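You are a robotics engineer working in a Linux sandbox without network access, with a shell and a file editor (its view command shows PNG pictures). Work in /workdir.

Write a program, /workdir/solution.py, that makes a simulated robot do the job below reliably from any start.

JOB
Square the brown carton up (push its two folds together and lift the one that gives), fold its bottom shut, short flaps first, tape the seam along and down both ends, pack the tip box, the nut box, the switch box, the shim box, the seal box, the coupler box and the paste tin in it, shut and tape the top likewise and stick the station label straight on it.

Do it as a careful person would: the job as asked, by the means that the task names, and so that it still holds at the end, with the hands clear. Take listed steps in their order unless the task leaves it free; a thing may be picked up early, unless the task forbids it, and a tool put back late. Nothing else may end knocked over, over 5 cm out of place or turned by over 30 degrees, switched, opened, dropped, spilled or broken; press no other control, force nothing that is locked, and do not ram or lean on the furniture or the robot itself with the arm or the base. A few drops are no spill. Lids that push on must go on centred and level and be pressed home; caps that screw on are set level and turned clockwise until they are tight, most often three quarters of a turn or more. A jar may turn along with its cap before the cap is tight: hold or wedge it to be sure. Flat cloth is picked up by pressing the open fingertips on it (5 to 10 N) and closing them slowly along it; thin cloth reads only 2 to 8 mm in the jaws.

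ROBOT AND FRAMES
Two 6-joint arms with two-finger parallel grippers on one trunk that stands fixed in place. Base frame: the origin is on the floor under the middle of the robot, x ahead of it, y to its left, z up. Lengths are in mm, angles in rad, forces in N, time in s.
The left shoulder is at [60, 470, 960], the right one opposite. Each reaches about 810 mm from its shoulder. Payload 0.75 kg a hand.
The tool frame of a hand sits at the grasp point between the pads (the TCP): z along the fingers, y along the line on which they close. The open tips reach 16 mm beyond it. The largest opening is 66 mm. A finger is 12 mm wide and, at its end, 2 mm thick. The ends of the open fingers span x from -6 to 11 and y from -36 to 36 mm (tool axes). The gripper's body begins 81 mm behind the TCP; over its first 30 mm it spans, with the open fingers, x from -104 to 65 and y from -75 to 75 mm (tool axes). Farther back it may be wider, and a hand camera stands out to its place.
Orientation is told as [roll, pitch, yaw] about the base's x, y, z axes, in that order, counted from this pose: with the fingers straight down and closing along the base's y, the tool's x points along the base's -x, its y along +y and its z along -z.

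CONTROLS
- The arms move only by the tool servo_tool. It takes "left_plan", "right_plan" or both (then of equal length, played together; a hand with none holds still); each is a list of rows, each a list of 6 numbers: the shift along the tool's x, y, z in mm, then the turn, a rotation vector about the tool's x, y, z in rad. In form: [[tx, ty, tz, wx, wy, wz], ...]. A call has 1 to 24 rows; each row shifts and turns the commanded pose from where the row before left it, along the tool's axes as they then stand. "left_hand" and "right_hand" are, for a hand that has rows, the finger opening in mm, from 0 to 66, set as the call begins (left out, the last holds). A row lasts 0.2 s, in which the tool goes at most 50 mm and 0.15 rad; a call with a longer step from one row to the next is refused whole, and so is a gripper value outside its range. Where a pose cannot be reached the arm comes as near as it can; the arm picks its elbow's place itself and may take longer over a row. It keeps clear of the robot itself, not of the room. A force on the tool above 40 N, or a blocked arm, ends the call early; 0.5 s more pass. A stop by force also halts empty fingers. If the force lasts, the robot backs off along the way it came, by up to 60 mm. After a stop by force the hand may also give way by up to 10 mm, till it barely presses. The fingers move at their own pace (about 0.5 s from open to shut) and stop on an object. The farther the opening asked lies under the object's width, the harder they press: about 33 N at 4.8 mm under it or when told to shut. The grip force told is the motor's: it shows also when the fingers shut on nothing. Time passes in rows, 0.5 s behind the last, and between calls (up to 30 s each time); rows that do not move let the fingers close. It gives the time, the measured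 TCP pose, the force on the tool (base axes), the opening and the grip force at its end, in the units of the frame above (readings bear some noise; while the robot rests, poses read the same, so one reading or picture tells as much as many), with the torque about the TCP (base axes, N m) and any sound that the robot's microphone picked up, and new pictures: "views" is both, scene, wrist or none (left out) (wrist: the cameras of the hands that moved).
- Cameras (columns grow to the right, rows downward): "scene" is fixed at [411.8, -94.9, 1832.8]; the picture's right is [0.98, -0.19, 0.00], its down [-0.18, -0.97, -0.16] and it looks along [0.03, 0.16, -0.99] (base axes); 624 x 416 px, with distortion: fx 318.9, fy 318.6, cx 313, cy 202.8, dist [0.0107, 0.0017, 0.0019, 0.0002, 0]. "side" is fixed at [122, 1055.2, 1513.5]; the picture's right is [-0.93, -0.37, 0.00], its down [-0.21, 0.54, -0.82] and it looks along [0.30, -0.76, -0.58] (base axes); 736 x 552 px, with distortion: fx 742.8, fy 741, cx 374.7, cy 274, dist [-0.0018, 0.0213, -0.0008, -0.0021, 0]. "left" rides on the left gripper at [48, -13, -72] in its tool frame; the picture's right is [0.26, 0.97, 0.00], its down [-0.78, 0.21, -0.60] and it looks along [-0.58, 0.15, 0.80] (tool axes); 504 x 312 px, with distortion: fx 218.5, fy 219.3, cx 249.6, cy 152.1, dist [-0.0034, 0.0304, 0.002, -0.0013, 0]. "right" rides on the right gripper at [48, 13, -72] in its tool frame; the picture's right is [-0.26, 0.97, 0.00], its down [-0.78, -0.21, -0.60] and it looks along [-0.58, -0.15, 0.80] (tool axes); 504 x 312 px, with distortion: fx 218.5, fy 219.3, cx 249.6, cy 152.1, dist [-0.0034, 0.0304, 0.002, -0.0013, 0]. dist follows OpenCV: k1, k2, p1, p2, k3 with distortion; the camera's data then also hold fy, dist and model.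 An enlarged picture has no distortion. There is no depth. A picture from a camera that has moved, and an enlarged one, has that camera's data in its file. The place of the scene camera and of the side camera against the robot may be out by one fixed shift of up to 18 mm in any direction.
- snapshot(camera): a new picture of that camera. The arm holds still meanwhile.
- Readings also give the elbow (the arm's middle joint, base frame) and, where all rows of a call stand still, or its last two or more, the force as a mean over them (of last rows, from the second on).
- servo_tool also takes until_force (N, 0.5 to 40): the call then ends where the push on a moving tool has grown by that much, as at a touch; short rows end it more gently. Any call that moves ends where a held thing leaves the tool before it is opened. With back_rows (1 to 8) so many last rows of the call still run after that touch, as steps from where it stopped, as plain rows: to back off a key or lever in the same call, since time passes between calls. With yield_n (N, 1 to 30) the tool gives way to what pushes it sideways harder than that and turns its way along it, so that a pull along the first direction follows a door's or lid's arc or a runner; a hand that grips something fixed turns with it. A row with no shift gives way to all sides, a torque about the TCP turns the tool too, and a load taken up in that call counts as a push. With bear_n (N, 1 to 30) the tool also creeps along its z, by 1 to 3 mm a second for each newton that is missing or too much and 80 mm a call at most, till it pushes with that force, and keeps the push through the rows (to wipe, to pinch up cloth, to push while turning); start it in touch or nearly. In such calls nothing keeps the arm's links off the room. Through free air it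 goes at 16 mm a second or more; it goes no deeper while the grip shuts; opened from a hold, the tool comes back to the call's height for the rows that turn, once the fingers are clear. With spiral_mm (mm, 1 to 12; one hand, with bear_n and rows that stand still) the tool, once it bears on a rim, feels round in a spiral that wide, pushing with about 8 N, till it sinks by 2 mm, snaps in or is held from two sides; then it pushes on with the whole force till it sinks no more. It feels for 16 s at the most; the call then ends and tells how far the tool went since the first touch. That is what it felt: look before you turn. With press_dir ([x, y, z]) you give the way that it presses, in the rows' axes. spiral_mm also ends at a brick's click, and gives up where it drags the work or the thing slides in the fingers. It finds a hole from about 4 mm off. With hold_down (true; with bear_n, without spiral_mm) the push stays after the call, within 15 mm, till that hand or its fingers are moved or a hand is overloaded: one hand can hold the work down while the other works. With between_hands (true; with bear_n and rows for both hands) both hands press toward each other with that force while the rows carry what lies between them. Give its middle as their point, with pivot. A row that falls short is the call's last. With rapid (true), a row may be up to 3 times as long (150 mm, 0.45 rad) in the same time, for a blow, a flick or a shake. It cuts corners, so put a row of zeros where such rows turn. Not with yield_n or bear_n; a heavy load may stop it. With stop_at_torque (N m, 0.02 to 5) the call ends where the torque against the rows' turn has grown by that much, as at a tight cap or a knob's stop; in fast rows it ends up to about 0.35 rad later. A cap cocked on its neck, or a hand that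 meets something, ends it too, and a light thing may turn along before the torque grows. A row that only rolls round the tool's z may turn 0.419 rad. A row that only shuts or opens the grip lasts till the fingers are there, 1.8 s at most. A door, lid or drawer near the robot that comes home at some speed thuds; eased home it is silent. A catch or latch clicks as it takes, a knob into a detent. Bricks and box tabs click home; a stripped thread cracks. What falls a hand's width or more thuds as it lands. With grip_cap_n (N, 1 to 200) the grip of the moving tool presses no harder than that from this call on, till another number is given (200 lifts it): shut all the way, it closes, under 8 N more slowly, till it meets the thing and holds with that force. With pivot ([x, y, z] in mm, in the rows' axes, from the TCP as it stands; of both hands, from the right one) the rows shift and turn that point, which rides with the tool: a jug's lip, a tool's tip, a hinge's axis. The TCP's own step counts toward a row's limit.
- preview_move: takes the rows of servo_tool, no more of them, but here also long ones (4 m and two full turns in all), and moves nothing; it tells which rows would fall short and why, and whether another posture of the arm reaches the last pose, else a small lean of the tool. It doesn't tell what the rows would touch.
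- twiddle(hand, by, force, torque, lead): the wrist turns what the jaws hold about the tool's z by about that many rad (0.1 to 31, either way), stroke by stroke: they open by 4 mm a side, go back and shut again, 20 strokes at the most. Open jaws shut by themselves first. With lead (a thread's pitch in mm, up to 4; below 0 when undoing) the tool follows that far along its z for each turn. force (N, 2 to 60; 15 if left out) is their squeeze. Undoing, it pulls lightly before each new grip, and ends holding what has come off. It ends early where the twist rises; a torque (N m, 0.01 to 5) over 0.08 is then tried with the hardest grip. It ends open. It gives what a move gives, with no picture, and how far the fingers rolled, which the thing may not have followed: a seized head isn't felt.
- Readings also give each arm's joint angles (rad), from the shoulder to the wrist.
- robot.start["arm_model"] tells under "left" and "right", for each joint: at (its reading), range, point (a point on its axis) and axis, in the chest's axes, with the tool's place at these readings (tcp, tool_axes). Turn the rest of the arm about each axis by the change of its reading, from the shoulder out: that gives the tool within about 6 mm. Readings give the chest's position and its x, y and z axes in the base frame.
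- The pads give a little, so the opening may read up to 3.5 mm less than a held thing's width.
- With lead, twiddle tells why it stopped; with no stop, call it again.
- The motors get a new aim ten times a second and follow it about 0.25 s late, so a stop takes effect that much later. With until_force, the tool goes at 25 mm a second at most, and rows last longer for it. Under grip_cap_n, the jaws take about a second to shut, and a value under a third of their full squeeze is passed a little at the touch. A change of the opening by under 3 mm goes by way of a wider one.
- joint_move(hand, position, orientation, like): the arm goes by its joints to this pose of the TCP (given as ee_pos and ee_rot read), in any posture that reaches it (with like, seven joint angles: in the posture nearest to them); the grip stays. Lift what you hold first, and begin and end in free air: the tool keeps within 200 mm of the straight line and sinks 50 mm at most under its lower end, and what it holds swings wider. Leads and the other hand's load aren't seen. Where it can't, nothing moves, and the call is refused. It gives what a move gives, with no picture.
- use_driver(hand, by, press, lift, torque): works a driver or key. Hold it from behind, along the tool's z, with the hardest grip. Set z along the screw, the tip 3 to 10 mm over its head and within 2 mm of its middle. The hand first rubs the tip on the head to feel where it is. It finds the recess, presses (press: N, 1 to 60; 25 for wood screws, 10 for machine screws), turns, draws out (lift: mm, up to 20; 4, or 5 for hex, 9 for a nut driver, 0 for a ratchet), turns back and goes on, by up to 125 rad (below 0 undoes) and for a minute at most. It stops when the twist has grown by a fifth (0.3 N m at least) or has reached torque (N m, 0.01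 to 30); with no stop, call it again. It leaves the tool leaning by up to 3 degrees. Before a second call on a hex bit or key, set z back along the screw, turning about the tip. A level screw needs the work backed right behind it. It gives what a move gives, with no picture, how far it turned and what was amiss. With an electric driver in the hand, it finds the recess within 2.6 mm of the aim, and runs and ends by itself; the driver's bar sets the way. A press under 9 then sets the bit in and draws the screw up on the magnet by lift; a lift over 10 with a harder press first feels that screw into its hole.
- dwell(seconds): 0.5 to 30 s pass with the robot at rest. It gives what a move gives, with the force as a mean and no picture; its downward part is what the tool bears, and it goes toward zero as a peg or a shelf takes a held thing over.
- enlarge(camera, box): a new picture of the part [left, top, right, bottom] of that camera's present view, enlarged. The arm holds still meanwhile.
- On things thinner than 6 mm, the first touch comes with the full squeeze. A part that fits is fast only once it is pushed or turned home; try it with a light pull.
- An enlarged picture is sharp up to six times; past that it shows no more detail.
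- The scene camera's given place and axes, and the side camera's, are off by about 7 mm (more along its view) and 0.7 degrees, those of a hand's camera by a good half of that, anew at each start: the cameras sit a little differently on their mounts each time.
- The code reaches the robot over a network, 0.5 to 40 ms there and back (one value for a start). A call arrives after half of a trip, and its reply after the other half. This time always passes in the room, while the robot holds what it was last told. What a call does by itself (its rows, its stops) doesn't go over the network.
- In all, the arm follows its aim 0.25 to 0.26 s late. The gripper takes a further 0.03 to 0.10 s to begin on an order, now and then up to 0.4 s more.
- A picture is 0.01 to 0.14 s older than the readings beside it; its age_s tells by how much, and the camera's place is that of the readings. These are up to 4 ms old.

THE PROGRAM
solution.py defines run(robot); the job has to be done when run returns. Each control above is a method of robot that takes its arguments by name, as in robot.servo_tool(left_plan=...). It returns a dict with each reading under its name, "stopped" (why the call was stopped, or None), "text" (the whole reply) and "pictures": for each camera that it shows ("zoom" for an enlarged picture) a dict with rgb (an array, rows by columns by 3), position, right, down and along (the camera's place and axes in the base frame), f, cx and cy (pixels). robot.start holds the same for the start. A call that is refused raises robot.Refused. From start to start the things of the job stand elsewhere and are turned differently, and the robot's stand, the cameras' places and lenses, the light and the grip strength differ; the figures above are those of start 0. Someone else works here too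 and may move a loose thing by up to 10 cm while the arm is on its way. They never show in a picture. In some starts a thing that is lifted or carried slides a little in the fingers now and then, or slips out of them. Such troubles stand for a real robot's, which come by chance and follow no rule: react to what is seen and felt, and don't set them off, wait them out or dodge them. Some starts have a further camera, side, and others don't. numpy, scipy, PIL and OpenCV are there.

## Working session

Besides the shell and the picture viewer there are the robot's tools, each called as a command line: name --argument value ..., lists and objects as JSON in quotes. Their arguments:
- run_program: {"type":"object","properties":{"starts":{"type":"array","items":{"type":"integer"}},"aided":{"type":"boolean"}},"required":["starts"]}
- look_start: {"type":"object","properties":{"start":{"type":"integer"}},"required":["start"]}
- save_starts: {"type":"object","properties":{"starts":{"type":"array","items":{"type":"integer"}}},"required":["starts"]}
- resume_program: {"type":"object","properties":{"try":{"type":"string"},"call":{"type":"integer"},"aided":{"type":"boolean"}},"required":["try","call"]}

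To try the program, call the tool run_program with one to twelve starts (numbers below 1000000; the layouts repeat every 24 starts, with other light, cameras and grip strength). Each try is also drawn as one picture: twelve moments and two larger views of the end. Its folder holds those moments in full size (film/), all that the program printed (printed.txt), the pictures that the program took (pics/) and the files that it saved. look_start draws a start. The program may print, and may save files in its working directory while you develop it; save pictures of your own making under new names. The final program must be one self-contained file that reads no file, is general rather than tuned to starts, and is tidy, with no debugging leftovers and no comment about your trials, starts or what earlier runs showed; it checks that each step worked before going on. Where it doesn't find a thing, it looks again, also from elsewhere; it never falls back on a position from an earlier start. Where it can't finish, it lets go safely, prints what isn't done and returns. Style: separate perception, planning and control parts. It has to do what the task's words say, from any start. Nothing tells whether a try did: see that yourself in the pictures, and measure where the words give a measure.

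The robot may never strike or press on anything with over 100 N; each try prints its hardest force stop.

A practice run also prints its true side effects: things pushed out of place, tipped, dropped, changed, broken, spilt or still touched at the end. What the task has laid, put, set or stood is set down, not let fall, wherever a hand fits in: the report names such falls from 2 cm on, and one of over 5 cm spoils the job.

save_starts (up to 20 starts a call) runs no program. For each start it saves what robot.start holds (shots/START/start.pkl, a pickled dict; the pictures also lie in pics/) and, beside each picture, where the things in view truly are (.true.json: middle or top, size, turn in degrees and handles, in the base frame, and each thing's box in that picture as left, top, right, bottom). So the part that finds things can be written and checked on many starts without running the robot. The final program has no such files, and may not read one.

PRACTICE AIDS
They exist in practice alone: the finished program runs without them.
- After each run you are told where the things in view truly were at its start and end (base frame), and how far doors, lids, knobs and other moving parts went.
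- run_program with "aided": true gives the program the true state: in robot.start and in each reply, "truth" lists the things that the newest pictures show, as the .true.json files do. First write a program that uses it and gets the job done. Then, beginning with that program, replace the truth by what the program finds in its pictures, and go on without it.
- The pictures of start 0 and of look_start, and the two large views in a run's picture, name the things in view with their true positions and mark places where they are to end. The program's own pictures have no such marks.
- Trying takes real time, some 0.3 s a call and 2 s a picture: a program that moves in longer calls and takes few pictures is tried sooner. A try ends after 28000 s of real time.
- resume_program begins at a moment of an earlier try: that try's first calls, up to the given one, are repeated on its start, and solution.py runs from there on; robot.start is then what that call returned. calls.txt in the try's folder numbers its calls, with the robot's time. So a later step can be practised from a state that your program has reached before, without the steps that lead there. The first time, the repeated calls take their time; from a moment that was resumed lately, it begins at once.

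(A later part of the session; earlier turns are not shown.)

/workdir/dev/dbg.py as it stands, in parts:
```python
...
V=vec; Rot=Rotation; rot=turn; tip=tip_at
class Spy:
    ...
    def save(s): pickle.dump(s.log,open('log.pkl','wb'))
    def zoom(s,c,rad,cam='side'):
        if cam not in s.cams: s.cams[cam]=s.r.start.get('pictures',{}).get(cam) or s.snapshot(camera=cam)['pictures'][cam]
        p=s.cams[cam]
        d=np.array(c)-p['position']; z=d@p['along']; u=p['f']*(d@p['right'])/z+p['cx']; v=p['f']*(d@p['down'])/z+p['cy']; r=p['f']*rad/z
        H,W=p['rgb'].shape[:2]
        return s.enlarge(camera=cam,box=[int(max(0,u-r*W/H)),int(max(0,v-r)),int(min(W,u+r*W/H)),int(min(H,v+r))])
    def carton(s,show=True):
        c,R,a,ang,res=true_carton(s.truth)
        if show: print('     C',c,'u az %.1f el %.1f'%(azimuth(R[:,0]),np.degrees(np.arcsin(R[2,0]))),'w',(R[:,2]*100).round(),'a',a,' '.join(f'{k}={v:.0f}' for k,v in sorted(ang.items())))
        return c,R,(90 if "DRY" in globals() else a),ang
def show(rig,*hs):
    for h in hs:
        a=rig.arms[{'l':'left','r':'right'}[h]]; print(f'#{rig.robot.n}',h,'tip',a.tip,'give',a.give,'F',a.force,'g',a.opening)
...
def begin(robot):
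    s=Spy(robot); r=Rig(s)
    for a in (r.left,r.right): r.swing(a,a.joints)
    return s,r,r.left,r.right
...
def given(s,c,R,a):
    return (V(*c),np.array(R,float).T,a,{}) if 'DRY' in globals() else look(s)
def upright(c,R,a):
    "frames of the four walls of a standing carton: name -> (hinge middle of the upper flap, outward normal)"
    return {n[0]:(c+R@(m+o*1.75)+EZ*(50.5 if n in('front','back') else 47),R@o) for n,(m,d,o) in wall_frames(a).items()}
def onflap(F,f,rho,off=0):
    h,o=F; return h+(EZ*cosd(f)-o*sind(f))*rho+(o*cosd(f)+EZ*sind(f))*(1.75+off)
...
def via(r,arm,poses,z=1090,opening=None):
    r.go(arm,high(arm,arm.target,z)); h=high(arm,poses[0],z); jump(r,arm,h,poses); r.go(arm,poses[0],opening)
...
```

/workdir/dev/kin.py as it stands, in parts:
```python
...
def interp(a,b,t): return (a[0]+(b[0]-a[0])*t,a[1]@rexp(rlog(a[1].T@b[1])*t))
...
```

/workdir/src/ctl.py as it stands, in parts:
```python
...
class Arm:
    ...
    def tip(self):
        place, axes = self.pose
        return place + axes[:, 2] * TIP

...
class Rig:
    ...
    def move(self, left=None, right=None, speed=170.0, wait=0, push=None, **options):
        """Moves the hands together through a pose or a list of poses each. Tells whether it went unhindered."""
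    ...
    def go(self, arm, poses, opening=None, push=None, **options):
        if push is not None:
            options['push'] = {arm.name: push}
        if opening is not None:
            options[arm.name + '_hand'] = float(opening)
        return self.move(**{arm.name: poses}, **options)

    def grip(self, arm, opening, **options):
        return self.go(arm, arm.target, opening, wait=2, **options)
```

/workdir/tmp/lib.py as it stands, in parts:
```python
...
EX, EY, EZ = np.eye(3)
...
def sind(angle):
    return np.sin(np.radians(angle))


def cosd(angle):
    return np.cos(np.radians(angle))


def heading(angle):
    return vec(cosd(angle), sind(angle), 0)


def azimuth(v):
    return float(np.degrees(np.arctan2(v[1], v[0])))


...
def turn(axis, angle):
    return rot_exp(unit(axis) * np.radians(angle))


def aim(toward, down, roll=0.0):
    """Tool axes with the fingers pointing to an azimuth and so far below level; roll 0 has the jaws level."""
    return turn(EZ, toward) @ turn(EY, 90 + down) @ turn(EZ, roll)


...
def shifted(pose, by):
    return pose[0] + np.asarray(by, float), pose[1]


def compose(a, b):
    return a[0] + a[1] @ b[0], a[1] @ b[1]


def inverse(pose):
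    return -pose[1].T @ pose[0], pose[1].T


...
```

View /workdir/tmp/a.png

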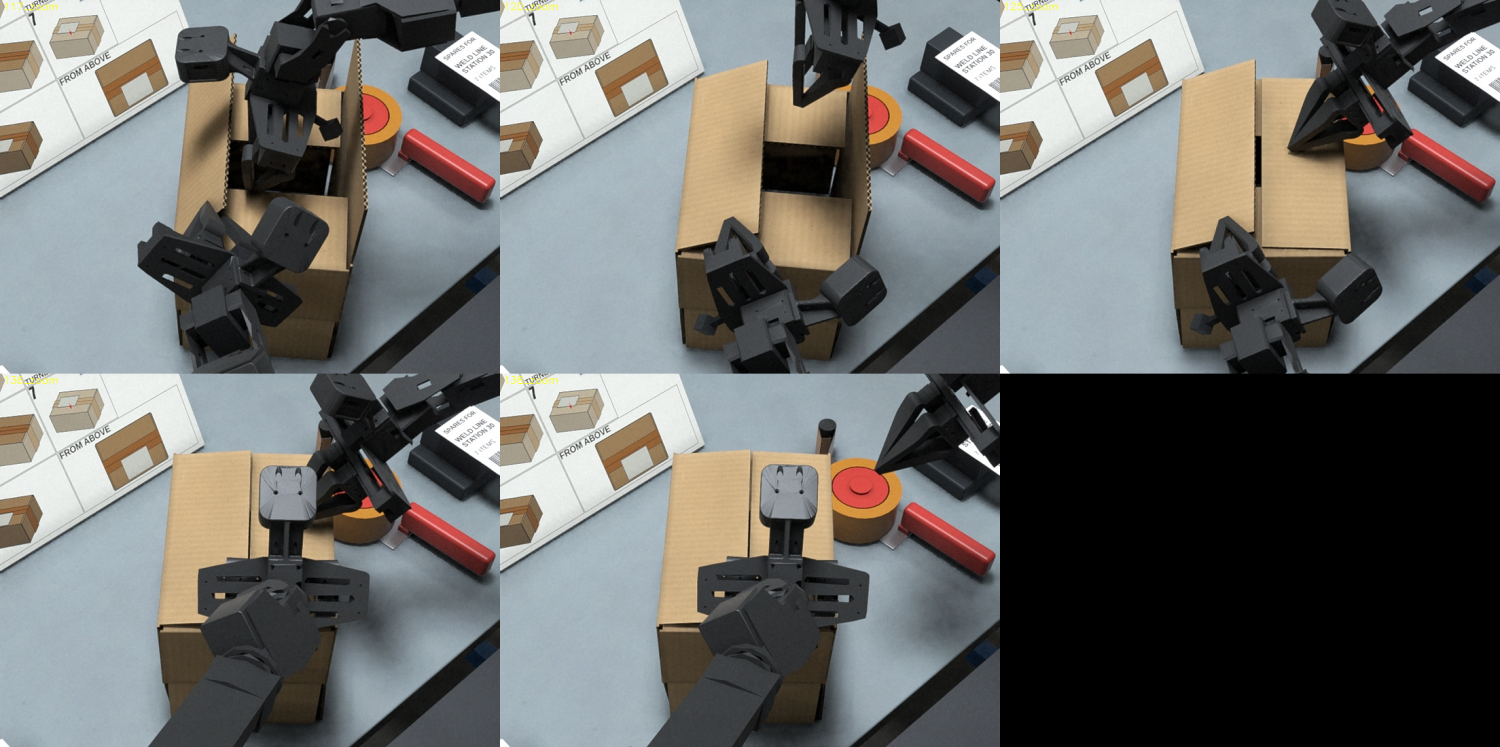

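```bash
cd /workdir
cat > dev/e24.py <<'EOF'
def run(robot):
    s,r,L,Rr=begin(robot); g=lambda: given(s,(407,-32,876),[heading(135),heading(45),-EZ],88)
    c,R,a,_=g(); F=upright(c,R,a); u=R[:,0]; h,o=F['b']
    RH=aim(azimuth(o),72); hp=lambda z: tip(c+o*12+EZ*(47+z),RH)
    def pin(f,back=0): return tip(onflap(F['b'],f,60,-1.75)+u*(92+back),turn(np.cross(o,EZ),f)@aim(azimuth(-u),15))
    via(r,L,[pin(0,45)]+[pin(f) for f in (0,45,70)],opening=30); via(r,Rr,[hp(100),hp(0)],opening=66)
    r.go(L,pin(0)); r.grip(L,0)
    r.go(Rr,hp(30),speed=80); r.go(Rr,hp(-5),speed=40)
    r.go(L,[pin(f) for f in (15,30,42)],speed=80,push=-o*1.5-EZ)
    r.go(Rr,[hp(20),shifted(hp(110),-o*40)],40)
    r.go(L,[pin(f) for f in (55,70)],speed=80,push=-EZ*3); c,R,a,_=g(); G=upright(c,R,a)
    def rp(f,off=3): return tip(onflap(G['f'],f,66,off)-u*np.interp(f,[0,60],[-20,10]),aim(azimuth(o)+20,np.interp(f,[0,90],[25,40])))
    r.go(Rr,[shifted(rp(0,30),EZ*60),rp(0,20)],0)
    r.go(Rr,[rp(f) for f in (0,15,30,45)],speed=70,push=o*1.5)
    r.go(Rr,[rp(f) for f in (60,75,90)],speed=70,push=-EZ*8)
    r.go(L,[pin(55),pin(38)],push=0*EZ); r.grip(L,30); c,R,a,_=g(); F=upright(c,R,a); u=R[:,0]
    def lp(f,off=4): return tip(onflap(F['b'],f,61,off)+u*92-o*26,aim(azimuth(-u),25))
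    r.go(L,lp(38,6),52); s.carton()
    r.go(L,[lp(f) for f in (50,70,90)],speed=70,push=-EZ*5); show(r,'l'); s.carton()
    r.move(left=[L.target]*2,right=[shifted(Rr.target,EZ*10),shifted(Rr.target,EZ*80-o*80)],push=dict(left=-EZ*11,right=0*EZ)); show(r,'l'); c,R,a,_=g(); u=R[:,0]
    G=gunpose(s); P=compose(G,GRIP); lift=shifted(P,EZ*120)
    T=[shifted(compose(gunat(c,u,-190,0,0),GRIP),EZ*0)]
    via(r,Rr,[shifted(P,EZ*90),P,lift]+T+[compose(gunat(c,u,x,z,t),GRIP) for x,z,t in((-135,-50,0),(-135,12,0),(100,12,30))],opening=50,z=1000)
    r.go(Rr,P,speed=80); r.grip(Rr,0); show(r,'r'); s.zoom(P[0],130); Rr.load=0.5
    r.go(Rr,lift,speed=80); show(r,'r'); s.zoom(lift[0],170); print(s.T['red tape gun'])
    r.go(Rr,T,speed=120); s.zoom([450,-100,980],220); print(s.T['red tape gun'],compose(Rr.pose,compose(inverse(GRIP),(V(-142.2,50.3,0),np.eye(3))))[0]); s.carton()
    s.snapshot(camera='right')
    s.save()
EOF
cat >> dev/dbg.py <<'EOF'
def gunpose(s):
    t=s.T.get('red tape gun',dict(centre=[431,-288,769],yaw=5)); R=turn(EZ,t['yaw']); return V(*t['centre'])-R@V(-142.2,50.3,0),R
GRIP=tip(V(-180,32,-3),aim(0,37,180))
def gunat(c,u,x,z,tilt):
    "roller centre x along the seam from the middle, z above the top face"
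    X=-EZ*cosd(tilt)-u*sind(tilt); Z=np.cross(EZ,u); return c+u*x+EZ*(52.25+z),np.column_stack([X,np.cross(Z,X),Z])
EOF
./mx e24.py; ./dry runs/033_start13
```

```text
FAST JOINT right [ 301.8 -114.1 1063.2] [-0.  -0.   0.1  0.7 -0.  -0.7]Traceback (most recent call last):
  File "/workdir/./dry", line 33, in <module>
    f=Fake(); pr=print; G['print']=lambda *a,**k:(pr(*a) if len(sys.argv)>2 else None); G['run'](f); print('dry ok, t=%.0f'%f.t)
                                                                                        ~~~~~~~~^^^
  File "solution.py", line 420, in run
    via(r,Rr,[shifted(P,EZ*90),P,lift]+T+[compose(gunat(c,u,x,z,t),GRIP) for x,z,t in((-135,-50,0),(-135,12,0),(100,12,30))],opening=50,z=1000)
    ~~~^^^^^^^^^^^^^^^^^^^^^^^^^^^^^^^^^^^^^^^^^^^^^^^^^^^^^^^^^^^^^^^^^^^^^^^^^^^^^^^^^^^^^^^^^^^^^^^^^^^^^^^^^^^^^^^^^^^^^^^^^^^^^^^^^^^^^^^^
  File "solution.py", line 357, in via
    r.go(arm,high(arm,arm.target,z)); h=high(arm,poses[0],z); jump(r,arm,h,poses); r.go(arm,poses[0],opening)
                                                              ~~~~^^^^^^^^^^^^^^^
  File "solution.py", line 339, in jump
    rig.swing(arm,max(best,key=lambda b:b[0])[1])
                  ~~~^^^^^^^^^^^^^^^^^^^^^^^^
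ValueError: max() iterable argument is empty
```

```bash
cd /workdir && cat src/geo.py && cat src/ctl.py
```

```text
"""Erects a flat carton, tapes its bottom, packs it, tapes its top and labels it.

Parts, in this order: geometry, control, perception, planning, the job's steps.
Lengths are in mm and angles in degrees, except joint angles (rad).
A pose is a pair (place, axes) in the base frame.
"""
import itertools

import cv2
import numpy as np
from scipy.ndimage import map_coordinates
from scipy.optimize import least_squares
from scipy.spatial.transform import Rotation

# ---------------------------------------------------------------------------
# Geometry
# ---------------------------------------------------------------------------

EX, EY, EZ = np.eye(3)
HANDS = ('left', 'right')
TOOL_DOWN = np.diag([-1.0, 1.0, -1.0])
TIP = 16.0
TABLE = 740.0


def vec(*values):
    return np.array(values, float)


def unit(v):
    return np.asarray(v, float) / np.linalg.norm(v, axis=-1, keepdims=True)


def sind(angle):
    return np.sin(np.radians(angle))


def cosd(angle):
    return np.cos(np.radians(angle))


def heading(angle):
    return vec(cosd(angle), sind(angle), 0)


def azimuth(v):
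    return float(np.degrees(np.arctan2(v[1], v[0])))


def wrap(angle, period=360.0):
    return (angle + period / 2) % period - period / 2


def rot_exp(w):
    return cv2.Rodrigues(np.array(w, float))[0]


def rot_log(axes):
    return Rotation.from_matrix(axes).as_rotvec()


def turn(axis, angle):
    return rot_exp(unit(axis) * np.radians(angle))


def aim(toward, down, roll=0.0):
    """Tool axes with the fingers pointing to an azimuth and so far below level; roll 0 has the jaws level."""
    return turn(EZ, toward) @ turn(EY, 90 + down) @ turn(EZ, roll)


def tip_at(place, axes, point=(0, 0, TIP)):
    """The tool pose that has the given point of the hand at that place."""
    return np.asarray(place, float) - axes @ np.asarray(point, float), axes


def shifted(pose, by):
    return pose[0] + np.asarray(by, float), pose[1]


def compose(a, b):
    return a[0] + a[1] @ b[0], a[1] @ b[1]


def inverse(pose):
    return -pose[1].T @ pose[0], pose[1].T


def blend(a, b, share):
    return a[0] + (b[0] - a[0]) * share, a[1] @ rot_exp(rot_log(a[1].T @ b[1]) * share)


def gap(a, b):
    """Distance (mm) and turn (rad) between two poses."""
    return np.linalg.norm(b[0] - a[0]), np.arccos(np.clip((np.trace(a[1].T @ b[1]) - 1) / 2, -1, 1))


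# ---------------------------------------------------------------------------
# Control
# ---------------------------------------------------------------------------

class Failed(Exception):
    """A step cannot be done, or its check says that it did not work."""


class Arm:
    """One arm: its kinematics, its measured errors and the state of its command."""

    UPPER, FORE, HAND, BEND = 305.94, 300.0, 199.7, 0.1974
    LOW = vec(-3.054, -1.815, 0.2, -3.054, -1.832, -3.054)
    HIGH = vec(3.054, 1.221, 3.106, 3.054, 2.199, 3.054)
    SOFTNESS = vec(0.8, 0.155, 0.15, 0.5, 0.5, 0.5)     # degrees for each N m

    def __init__(self, name):
        self.name = name
        self.sign = 1.0 if name == 'right' else -1.0
        self.shoulder = vec(60, -470 * self.sign, 960)
        self.zero = np.zeros(6)     # true joint angles minus their readings
        self.base = np.zeros(3)     # true place of the shoulder minus its given one
        self.load = 0.0             # kg in the hand
        self.push = np.zeros(3)     # the force that the hand is to exert
        self.contact = EZ * TIP     # and where, in the tool's axes
        self.joints = self.goal = self.command = self.reading = None
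        self.lead = np.zeros(6)     # how far the command runs ahead of the goal
        self.opening = self.force = None

    def read(self, reply):
        name = self.name
        self.joints = np.delete(np.array(reply[name + '_joint angles'], float), 2)
        self.reading = (vec(*reply[name + '_ee_pos']),
                        Rotation.from_euler('xyz', reply[name + '_ee_rot']).as_matrix() @ TOOL_DOWN)
        self.opening = reply[name + '_grip_width']
        self.force = vec(*reply[name + '_wrist_force'])

    def commanded(self, pose):
        """Takes note that the robot has set its command to this pose by itself."""
        self.command, self.goal, self.lead = pose, self.joints, np.zeros(6)

    def chain(self, q):
        """Elbow, wrist, TCP, tool axes and the joints' axes for the given angles."""
        waist = rot_exp(EZ * self.sign * q[0])
        elbow = self.shoulder + waist @ vec(np.sin(q[1] + self.BEND), 0, np.cos(q[1] + self.BEND)) * self.UPPER
        fore = waist @ rot_exp(EY * (q[1] + q[2])) @ rot_exp(EZ * self.sign * q[3])
        wrist = elbow + fore[:, 2] * self.FORE
        axes = fore @ rot_exp(EY * q[4]) @ rot_exp(EZ * self.sign * q[5])
        hinges = np.array([EZ * self.sign, waist[:, 1], waist[:, 1], fore[:, 2] * self.sign, fore[:, 1],
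                           axes[:, 2] * self.sign])
        return elbow, wrist, wrist + axes[:, 2] * self.HAND, axes, hinges

    def pose_at(self, joints):
        """Where the tool truly is at these readings."""
        place, axes = self.chain(joints + self.zero)[2:4]
        return place + self.base, axes

    @property
    def pose(self):
        return self.pose_at(self.joints)

    @property
    def target(self):
        return self.pose_at(self.goal)

    @property
    def tip(self):
        place, axes = self.pose
        return place + axes[:, 2] * TIP

    @property
    def give(self):
        """How far the tool is held off its target."""
        return self.pose[0] - self.target[0]

    def postures(self, pose):
        """The joint readings, for both ways of the wrist, that bring the tool truly to this pose."""
        reach = pose[0] - self.base - pose[1][:, 2] * self.HAND - self.shoulder
        cosine = (reach @ reach - self.UPPER ** 2 - self.FORE ** 2) / (2 * self.UPPER * self.FORE)
        if abs(cosine) > 1:
            return []
        waist, bend = np.arctan2(reach[1], reach[0]), np.arccos(cosine)
        lean = (np.arctan2(np.hypot(reach[0], reach[1]), reach[2])
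                - np.arctan2(self.FORE * np.sin(bend), self.UPPER + self.FORE * cosine))
        m = (rot_exp(EZ * waist) @ rot_exp(EY * (lean + bend))).T @ pose[1]
        pitch, s = np.arccos(np.clip(m[2, 2], -1, 1)), self.sign
        return [vec(s * waist, lean - self.BEND, bend + self.BEND, s * np.arctan2(k * m[1, 2], k * m[0, 2]),
                    k * pitch, s * np.arctan2(k * m[2, 1], -k * m[2, 0])) - self.zero for k in (1, -1)]

    def nearest(self, pose, joints):
        options = [joints + wrap(q - joints, 2 * np.pi) for q in self.postures(pose)]
        return min(options, key=lambda q: np.abs(q - joints).sum(), default=None)

    def slack(self, joints):
        """The least room (rad) that the joints have to their limits."""
        return min((joints - self.LOW).min(), (self.HIGH - joints).min())

    def trace(self, joints, poses, step=25.0):
        """The joints along straight lines through the poses, or None where the arm cannot follow."""
        track, here = [joints], self.pose_at(joints)
        for pose in poses:
            distance, angle = gap(here, pose)
            count = int(max(distance, angle * 200) / step) + 1
            for i in range(1, count + 1):
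                joints = self.nearest(blend(here, pose, i / count), joints)
                if joints is None or self.slack(joints) < 0.02:
                    return None
                track.append(joints)
            here = pose
        return np.array(track)

    def lead_range(self, joints):
        """The lead that carries each joint backward and forward against its friction and its sag."""
        elbow, wrist, place, axes, hinges = self.chain(joints)
        masses = ((0.8, (self.shoulder + elbow) / 2, 1), (0.75, (elbow + wrist) / 2, 2),
                  (0.8, wrist + axes @ vec(-15, 0, 70), 5), (self.load, place + axes[:, 2] * 40, 5))
        pivots = np.array([self.shoulder, self.shoulder, elbow, wrist, wrist, wrist])
        torques = [np.cross(centre - pivots, hinges)[:, 2] * mass * 0.00981 * (np.arange(6) <= last)
                   for mass, centre, last in masses]
        torque = sum(torques) - (np.cross(place + axes @ self.contact - pivots, self.push) * hinges).sum(1) / 1000
        sag = torque * self.SOFTNESS
        friction = 0.15 + np.abs(torque) * vec(0, 0.095, 0.09, 0, 0, 0)
        return np.radians(-sag - friction), np.radians(-sag + friction)

    def row_to(self, pose):
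        """The servo row that takes the tool on to this pose."""
        joints = self.nearest(pose, self.goal)
        if joints is None:
            raise Failed(f'the {self.name} hand cannot reach {pose[0].round()}')
        self.lead = np.clip(self.lead + 15 * (joints - self.goal), *self.lead_range(joints))
        self.goal = joints
        before, self.command = self.command, self.chain(joints + self.lead)[2:4]
        distance, angle = gap(before, self.command)
        self.command = blend(before, self.command, 1 / max(1, distance / 49.5, angle / 0.148))
        shift, axes = compose(inverse(before), self.command)
        return [float(v) for v in (*shift, *rot_log(axes))]


class Rig:
    """Both arms: smooth moves along true poses, with the joints' friction made up for."""

    def __init__(self, robot):
        self.robot = robot
        self.arms = {name: Arm(name) for name in HANDS}
        self.left, self.right = self.arms.values()
        self.note(robot.start)
        for arm in self.arms.values():
            arm.commanded(arm.reading)

    def note(self, reply):
        for arm in self.arms.values():
            arm.read(reply)
        return reply

    def swing(self, arm, joints):
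        """Takes an arm by its joints to the given readings."""
        pose = arm.chain(joints)[2:4]
        angles = Rotation.from_matrix(pose[1] @ TOOL_DOWN).as_euler('xyz')
        reply = self.note(self.robot.joint_move(hand=arm.name, position=pose[0].tolist(), orientation=angles.tolist(),
                                                like=np.insert(joints, 2, 0).tolist()))
        arm.commanded(arm.reading if reply['stopped'] else pose)

    def move(self, left=None, right=None, speed=170.0, wait=0, push=None, **options):
        """Moves the hands together through a pose or a list of poses each. Tells whether it went unhindered."""
        paths = {arm: [arm.target] + (poses if isinstance(poses, list) else [poses])
                 for arm, poses in ((self.left, left), (self.right, right)) if poses is not None}
        legs = np.max([[max(d, a * 280, 1e-3) for d, a in map(gap, path, path[1:])] for path in paths.values()], 0)
        forces = {arm: (arm.push, np.asarray((push or {}).get(arm.name, arm.push), float)) for arm in paths}
        legs[0] = max(legs[0], *(2 * np.linalg.norm(new - old) for old, new in forces.values()))
        marks = np.interp(self.pace(legs.sum(), speed * 0.2), np.cumsum([0, *legs]), np.arange(len(legs) + 1))
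        marks = np.append(marks, [len(legs)] * wait)
        for part in np.array_split(marks, -(-len(marks) // 24)):
            plans = {arm.name + '_plan': [] for arm in paths}
            for mark, (arm, path) in itertools.product(part, paths.items()):
                leg, (old, new) = min(int(mark), len(legs) - 1), forces[arm]
                arm.push = old + (new - old) * min(mark, 1)
                plans[arm.name + '_plan'].append(arm.row_to(blend(path[leg], path[leg + 1], mark - leg)))
            reply = self.note(self.robot.servo_tool(**plans, **options))
            if reply['stopped'] or 'out of reach' in reply['text']:
                for arm in paths:
                    arm.commanded(arm.reading)
                return False
        return True

    @staticmethod
    def pace(length, step):
        """Distances along a way, one for each row, that start and end gently."""
        for count in itertools.count(1):
            index = np.arange(count)
            steps = np.minimum(step, np.minimum(8.0 * 2.0 ** np.minimum(index, 4), 2.5 ** np.minimum(count - index, 5)))
            if steps.sum() >= length:
                return np.cumsum(steps) * length / steps.sum()

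    def go(self, arm, poses, opening=None, push=None, **options):
        if push is not None:
            options['push'] = {arm.name: push}
        if opening is not None:
            options[arm.name + '_hand'] = float(opening)
        return self.move(**{arm.name: poses}, **options)

    def grip(self, arm, opening, **options):
        return self.go(arm, arm.target, opening, wait=2, **options)
```

```bash
cd /workdir && cat dev/dbg.py && cat dev/truth.py && cat dev/e24.py && cat mx dry sh lg
```

```text
import pickle
np.set_printoptions(precision=1,suppress=True,linewidth=200)
V=vec; Rot=Rotation; rot=turn; tip=tip_at
class Spy:
    "wraps the robot: keeps truth and a log"
    def __init__(s,robot):
        s.r=robot; s.Refused=robot.Refused; s.log=[]; s.T={}; s.truth=[]; s.cams={}; s.n=0
        s.start=robot.start if 't' in robot.start else s.dwell(seconds=0.5)
        s.take(s.start)
    def take(s,res):
        if res.get('truth'): s.truth=res['truth']
        for t in res.get('truth',[]): s.T[t['name'].replace('brown carton ','')]=t
        s.log.append({k:v for k,v in res.items() if k!='pictures'})
        x=[l for l in res['text'].split('\n') if l and not l.startswith(('left_','right_','chest','t:','left joints','right joints','stops so'))]
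        if x and 't' in res and len(s.log)>1: print('  !!',s.n,str(x)[:230])
        return res
    def __getattr__(s,k):
        def f(**a): s.n+=1; return s.take(getattr(s.r,k)(**a))
        return f
    def save(s): pickle.dump(s.log,open('log.pkl','wb'))
    def zoom(s,c,rad,cam='side'):
        if cam not in s.cams: s.cams[cam]=s.r.start.get('pictures',{}).get(cam) or s.snapshot(camera=cam)['pictures'][cam]
        p=s.cams[cam]
        d=np.array(c)-p['position']; z=d@p['along']; u=p['f']*(d@p['right'])/z+p['cx']; v=p['f']*(d@p['down'])/z+p['cy']; r=p['f']*rad/z
        H,W=p['rgb'].shape[:2]
        return s.enlarge(camera=cam,box=[int(max(0,u-r*W/H)),int(max(0,v-r)),int(min(W,u+r*W/H)),int(min(H,v+r))])
    def carton(s,show=True):
        c,R,a,ang,res=true_carton(s.truth)
        if show: print('     C',c,'u az %.1f el %.1f'%(azimuth(R[:,0]),np.degrees(np.arcsin(R[2,0]))),'w',(R[:,2]*100).round(),'a',a,' '.join(f'{k}={v:.0f}' for k,v in sorted(ang.items())))
        return c,R,(90 if "DRY" in globals() else a),ang
def show(rig,*hs):
    for h in hs:
        a=rig.arms[{'l':'left','r':'right'}[h]]; print(f'#{rig.robot.n}',h,'tip',a.tip,'give',a.give,'F',a.force,'g',a.opening)
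def jump(rig,arm,pose,then=(),branch=None):
    best=[]
    for k,q in enumerate(arm.postures(pose)):
        Q=arm.trace(q,list(then))
        if Q is not None and branch in(None,k) and arm.slack(Q)>0: best.append((min(0.2,arm.slack(Q))-0.005*np.abs(q-arm.joints).sum(),q))
    rig.swing(arm,max(best,key=lambda b:b[0])[1])
def begin(robot):
    s=Spy(robot); r=Rig(s)
    for a in (r.left,r.right): r.swing(a,a.joints)
    return s,r,r.left,r.right
def look(s):
    s.snapshot(camera='scene'); return s.carton()
def given(s,c,R,a):
    return (V(*c),np.array(R,float).T,a,{}) if 'DRY' in globals() else look(s)
def upright(c,R,a):
    "frames of the four walls of a standing carton: name -> (hinge middle of the upper flap, outward normal)"
    return {n[0]:(c+R@(m+o*1.75)+EZ*(50.5 if n in('front','back') else 47),R@o) for n,(m,d,o) in wall_frames(a).items()}
def onflap(F,f,rho,off=0):
    h,o=F; return h+(EZ*cosd(f)-o*sind(f))*rho+(o*cosd(f)+EZ*sind(f))*(1.75+off)
def high(arm,pose,z=1090):
    w=pose[0]-pose[1][:,2]*200+EZ*(z-pose[0][2])-arm.shoulder; d=np.hypot(*w[:2]); m=min(d,np.sqrt(560**2-w[2]**2))
    return shifted(pose,V(*(w[:2]*(m/d-1)),z-pose[0][2]))
def via(r,arm,poses,z=1090,opening=None):
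    r.go(arm,high(arm,arm.target,z)); h=high(arm,poses[0],z); jump(r,arm,h,poses); r.go(arm,poses[0],opening)
def hold(C,a,k,pitch,off=0,w=-10):
    n=V(k*sind(a),k*cosd(a),0); t=V(0,0,k); z=-n; R=np.column_stack([np.cross(t,z),t,z])
    if R[1,0]>0: R=R@turn(EZ,180)
    return compose(C,tip(V(k*120,0,w)+n*(3.5+off+5.5*sind(abs(pitch))),R@turn(EY,pitch)))
def gunpose(s):
    t=s.T.get('red tape gun',dict(centre=[431,-288,769],yaw=5)); R=turn(EZ,t['yaw']); return V(*t['centre'])-R@V(-142.2,50.3,0),R
GRIP=tip(V(-180,32,-3),aim(0,37,180))
def gunat(c,u,x,z,tilt):
    "roller centre x along the seam from the middle, z above the top face"
    X=-EZ*cosd(tilt)-u*sind(tilt); Z=np.cross(EZ,u); return c+u*x+EZ*(52.25+z),np.column_stack([X,np.cross(Z,X),Z])
from scipy.optimize import least_squares
SIDES=('front','left','back','right')
def wall_frames(a):
    c,s=85*cosd(a),85*sind(a)
    K=[V(-120+c,-s,0),V(120+c,-s,0),V(120-c,s,0),V(-120-c,s,0)]
    return {n:((K[i]+K[(i+1)%4])/2,unit(K[(i+1)%4]-K[i]),np.cross(unit(K[(i+1)%4]-K[i]),EZ)) for i,n in enumerate(SIDES)}
def true_carton(truth):
    T={t['name'].replace('brown carton ',''):t for t in truth}
    a=[T[n]['now'] if n!='back wall' else 180-T[n]['now'] for n in T if n.endswith('wall')]
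    a=a[0] if a else 90
    F=wall_frames(a); A=[];B=[]; ang={}
    for n,t in T.items():
        w=n.split()
        if n=='brown carton': A.append(F['front'][0]+F['front'][2]*1.75); B.append(t['centre'])
        elif n=='inside': A.append(F['front'][0]+V(0,85,-45)); B.append(t['top'])
        elif n.endswith('wall'): A.append(F[w[0]][0]+F[w[0]][2]*1.75); B.append(t['centre'])
        elif n.endswith('flap'):
            m,d,o=F[w[0]]; sg=1 if w[1]=='top' else -1
            p=m+o*1.75+EZ*sg*(50.5 if w[0] in('front','back') else 47)
            A+=[p,p+43*(EZ*sg*cosd(t['now'])-o*sind(t['now']))]; B+=[t['pivot'],t['centre']]; ang[w[0][0]+w[1][0]]=t['now']
    if len(A)<3: return None
    A=np.array(A);B=np.array(B,float)
    R,res=Rot.align_vectors(B-B.mean(0),A-A.mean(0)); R=R.as_matrix()
    return B.mean(0)-R@A.mean(0),R,a,ang,res/np.sqrt(len(A))
def carton(r,show=True):
    c,R,a,ang,res=true_carton(r.log[-1]['truth'])
    if show: print('     C',c,'u az %.1f el %.1f'%(np.degrees(np.arctan2(R[1,0],R[0,0])),np.degrees(np.arcsin(R[2,0]))),'w',(R[:,2]*100).round(),'a',a,' '.join(f'{k}={v:.0f}' for k,v in sorted(ang.items())),'res %.1f'%res)
    return c,R,a,ang
STARTS={318.9: 0, 564.1: 10, 413.1: 2, 502.1: 3, 326.1: 4, 520.6: 5, 453.8: 6, 399.3: 7, 301.1: 9, 410.4: 11, 374.4: 12, 407.0: 13, 374.3: 14, 385.6: 15, 412.4: 16, 376.3: 17, 405.4: 18, 389.0: 19, 457.0: 20, 375.4: 21, 370.6: 22, 393.2: 23}
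def which(robot): return STARTS.get(round(float(robot.start['pictures']['scene']['f']),1))
def run(robot):
    s,r,L,Rr=begin(robot); g=lambda: given(s,(407,-32,876),[heading(135),heading(45),-EZ],88)
    c,R,a,_=g(); F=upright(c,R,a); u=R[:,0]; h,o=F['b']
    RH=aim(azimuth(o),72); hp=lambda z: tip(c+o*12+EZ*(47+z),RH)
    def pin(f,back=0): return tip(onflap(F['b'],f,60,-1.75)+u*(92+back),turn(np.cross(o,EZ),f)@aim(azimuth(-u),15))
    via(r,L,[pin(0,45)]+[pin(f) for f in (0,45,70)],opening=30); via(r,Rr,[hp(100),hp(0)],opening=66)
    r.go(L,pin(0)); r.grip(L,0)
    r.go(Rr,hp(30),speed=80); r.go(Rr,hp(-5),speed=40)
    r.go(L,[pin(f) for f in (15,30,42)],speed=80,push=-o*1.5-EZ)
    r.go(Rr,[hp(20),shifted(hp(110),-o*40)],40)
    r.go(L,[pin(f) for f in (55,70)],speed=80,push=-EZ*3); c,R,a,_=g(); G=upright(c,R,a)
    def rp(f,off=3): return tip(onflap(G['f'],f,66,off)-u*np.interp(f,[0,60],[-20,10]),aim(azimuth(o)+20,np.interp(f,[0,90],[25,40])))
    r.go(Rr,[shifted(rp(0,30),EZ*60),rp(0,20)],0)
    r.go(Rr,[rp(f) for f in (0,15,30,45)],speed=70,push=o*1.5)
    r.go(Rr,[rp(f) for f in (60,75,90)],speed=70,push=-EZ*8)
    r.go(L,[pin(55),pin(38)],push=0*EZ); r.grip(L,30); c,R,a,_=g(); F=upright(c,R,a); u=R[:,0]
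    def lp(f,off=4): return tip(onflap(F['b'],f,61,off)+u*92-o*26,aim(azimuth(-u),25))
    r.go(L,lp(38,6),52); s.carton()
    r.go(L,[lp(f) for f in (50,70,90)],speed=70,push=-EZ*5); show(r,'l'); s.carton()
    r.move(left=[L.target]*2,right=[shifted(Rr.target,EZ*10),shifted(Rr.target,EZ*80-o*80)],push=dict(left=-EZ*11,right=0*EZ)); show(r,'l'); c,R,a,_=g(); u=R[:,0]
    G=gunpose(s); P=compose(G,GRIP); lift=shifted(P,EZ*120)
    T=[shifted(compose(gunat(c,u,-190,0,0),GRIP),EZ*0)]
    via(r,Rr,[shifted(P,EZ*90),P,lift]+T+[compose(gunat(c,u,x,z,t),GRIP) for x,z,t in((-135,-50,0),(-135,12,0),(100,12,30))],opening=50,z=1000)
    r.go(Rr,P,speed=80); r.grip(Rr,0); show(r,'r'); s.zoom(P[0],130); Rr.load=0.5
    r.go(Rr,lift,speed=80); show(r,'r'); s.zoom(lift[0],170); print(s.T['red tape gun'])
    r.go(Rr,T,speed=120); s.zoom([450,-100,980],220); print(s.T['red tape gun'],compose(Rr.pose,compose(inverse(GRIP),(V(-142.2,50.3,0),np.eye(3))))[0]); s.carton()
    s.snapshot(camera='right')
    s.save()
#!/bin/bash
cat src/geo.py src/ctl.py dev/dbg.py dev/truth.py "${@/#/dev/}" > solution.py
#!/usr/bin/env python3
# kinematic dry run of solution.py: dry [start | run_dir(with log.pkl; starts from its last entry)]
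import sys,pickle,json,numpy as np,os
G={'DRY':True}; exec(compile(open('solution.py').read(),'solution.py','exec'),G); globals().update({k:G[k] for k in('Arm','Rotation','TOOL_DOWN','rot_exp')})
arg=sys.argv[1] if len(sys.argv)>1 else '13'
st=pickle.load(open(f'shots/{arg.split("start")[-1]}/start.pkl','rb')); st['truth']=json.load(open(f'shots/{arg.split("start")[-1]}/pics/000_scene.true.json'))['things']
if 'run' in arg:
    for e in pickle.load(open(arg+'/log.pkl','rb')): st.update(e)
os.chdir('tmp')
class Fake:
    class Refused(Exception): pass
    def __init__(s):
        s.start=st; s.A={h:Arm(h) for h in('left','right')}; s.t=0
        for a in s.A.values(): a.read(st)
    def rep(s):
        r=dict(st,text='',stopped=None,t=s.t)
        for h,a in s.A.items():
            p,R=a.chain(a.joints)[2:4]; r.update({h+'_joint angles':np.insert(a.joints,2,0),h+'_ee_pos':p,h+'_ee_rot':Rotation.from_matrix(R@TOOL_DOWN).as_euler('xyz'),h+'_grip_width':a.opening})
        return r
    def joint_move(s,hand,like,**k): s.A[hand].joints=np.delete(like,2); s.t+=2; return s.rep()
    def servo_tool(s,**k):
        for h,a in s.A.items():
            a.opening=k.get(h+'_hand',a.opening); p,R=a.chain(a.joints)[2:4]
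            for row in k.get(h+'_plan',[]):
                p,R=p+R@row[:3],R@rot_exp(row[3:]); q=a.nearest((p,R),a.joints)
                if q is None or a.slack(q)<0: raise Exception(f'limit {h} {p} {q}')
                if np.abs(q-a.joints).max()>0.6: print('FAST JOINT',h,p,q-a.joints)
                a.joints=q; n=len(k[h+'_plan'])
        s.t+=0.5+0.2*n; return s.rep()
    def dwell(s,**k): return s.rep()
    def snapshot(s,**k): return s.rep()
    def enlarge(s,**k): return dict(text='',pictures={'zoom':st['pictures']['scene']})
f=Fake(); pr=print; G['print']=lambda *a,**k:(pr(*a) if len(sys.argv)>2 else None); G['run'](f); print('dry ok, t=%.0f'%f.t)
#!/bin/bash
# montage of the last run's pictures: sh [glob] [cols]
R=$(ls -dt runs/* | head -1); date +%H:%M; echo $R
python3 tmp/mont.py tmp/a.png ${2:-3} $(ls $R/pics/${1:-*}.png | grep -v /000_ | tail -n ${3:-6})
#!/usr/bin/env python3
import sys,glob,os
exec(''.join(open(f).read() for f in('src/geo.py','src/ctl.py','dev/dbg.py','dev/truth.py')))
run=sys.argv[3] if len(sys.argv)>3 else max(glob.glob('runs/*'),key=os.path.getmtime)
for i,e in list(enumerate(pickle.load(open(run+'/log.pkl','rb'))))[int(sys.argv[1]):int(sys.argv[2])]:
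    if 't' not in e: continue
    k=true_carton(e.get('truth',[])); tp=lambda h:e[h+'_ee_pos']+(Rotation.from_euler('xyz',e[h+'_ee_rot']).as_matrix()@TOOL_DOWN)[:,2]*16
    print(i,tp('left').round(),tp('right').round(),*([k[0].round(),'az %.0f'%azimuth(k[1][:,0]),(k[1][:,2]*100).round(),round(k[2])] if k else []))
```

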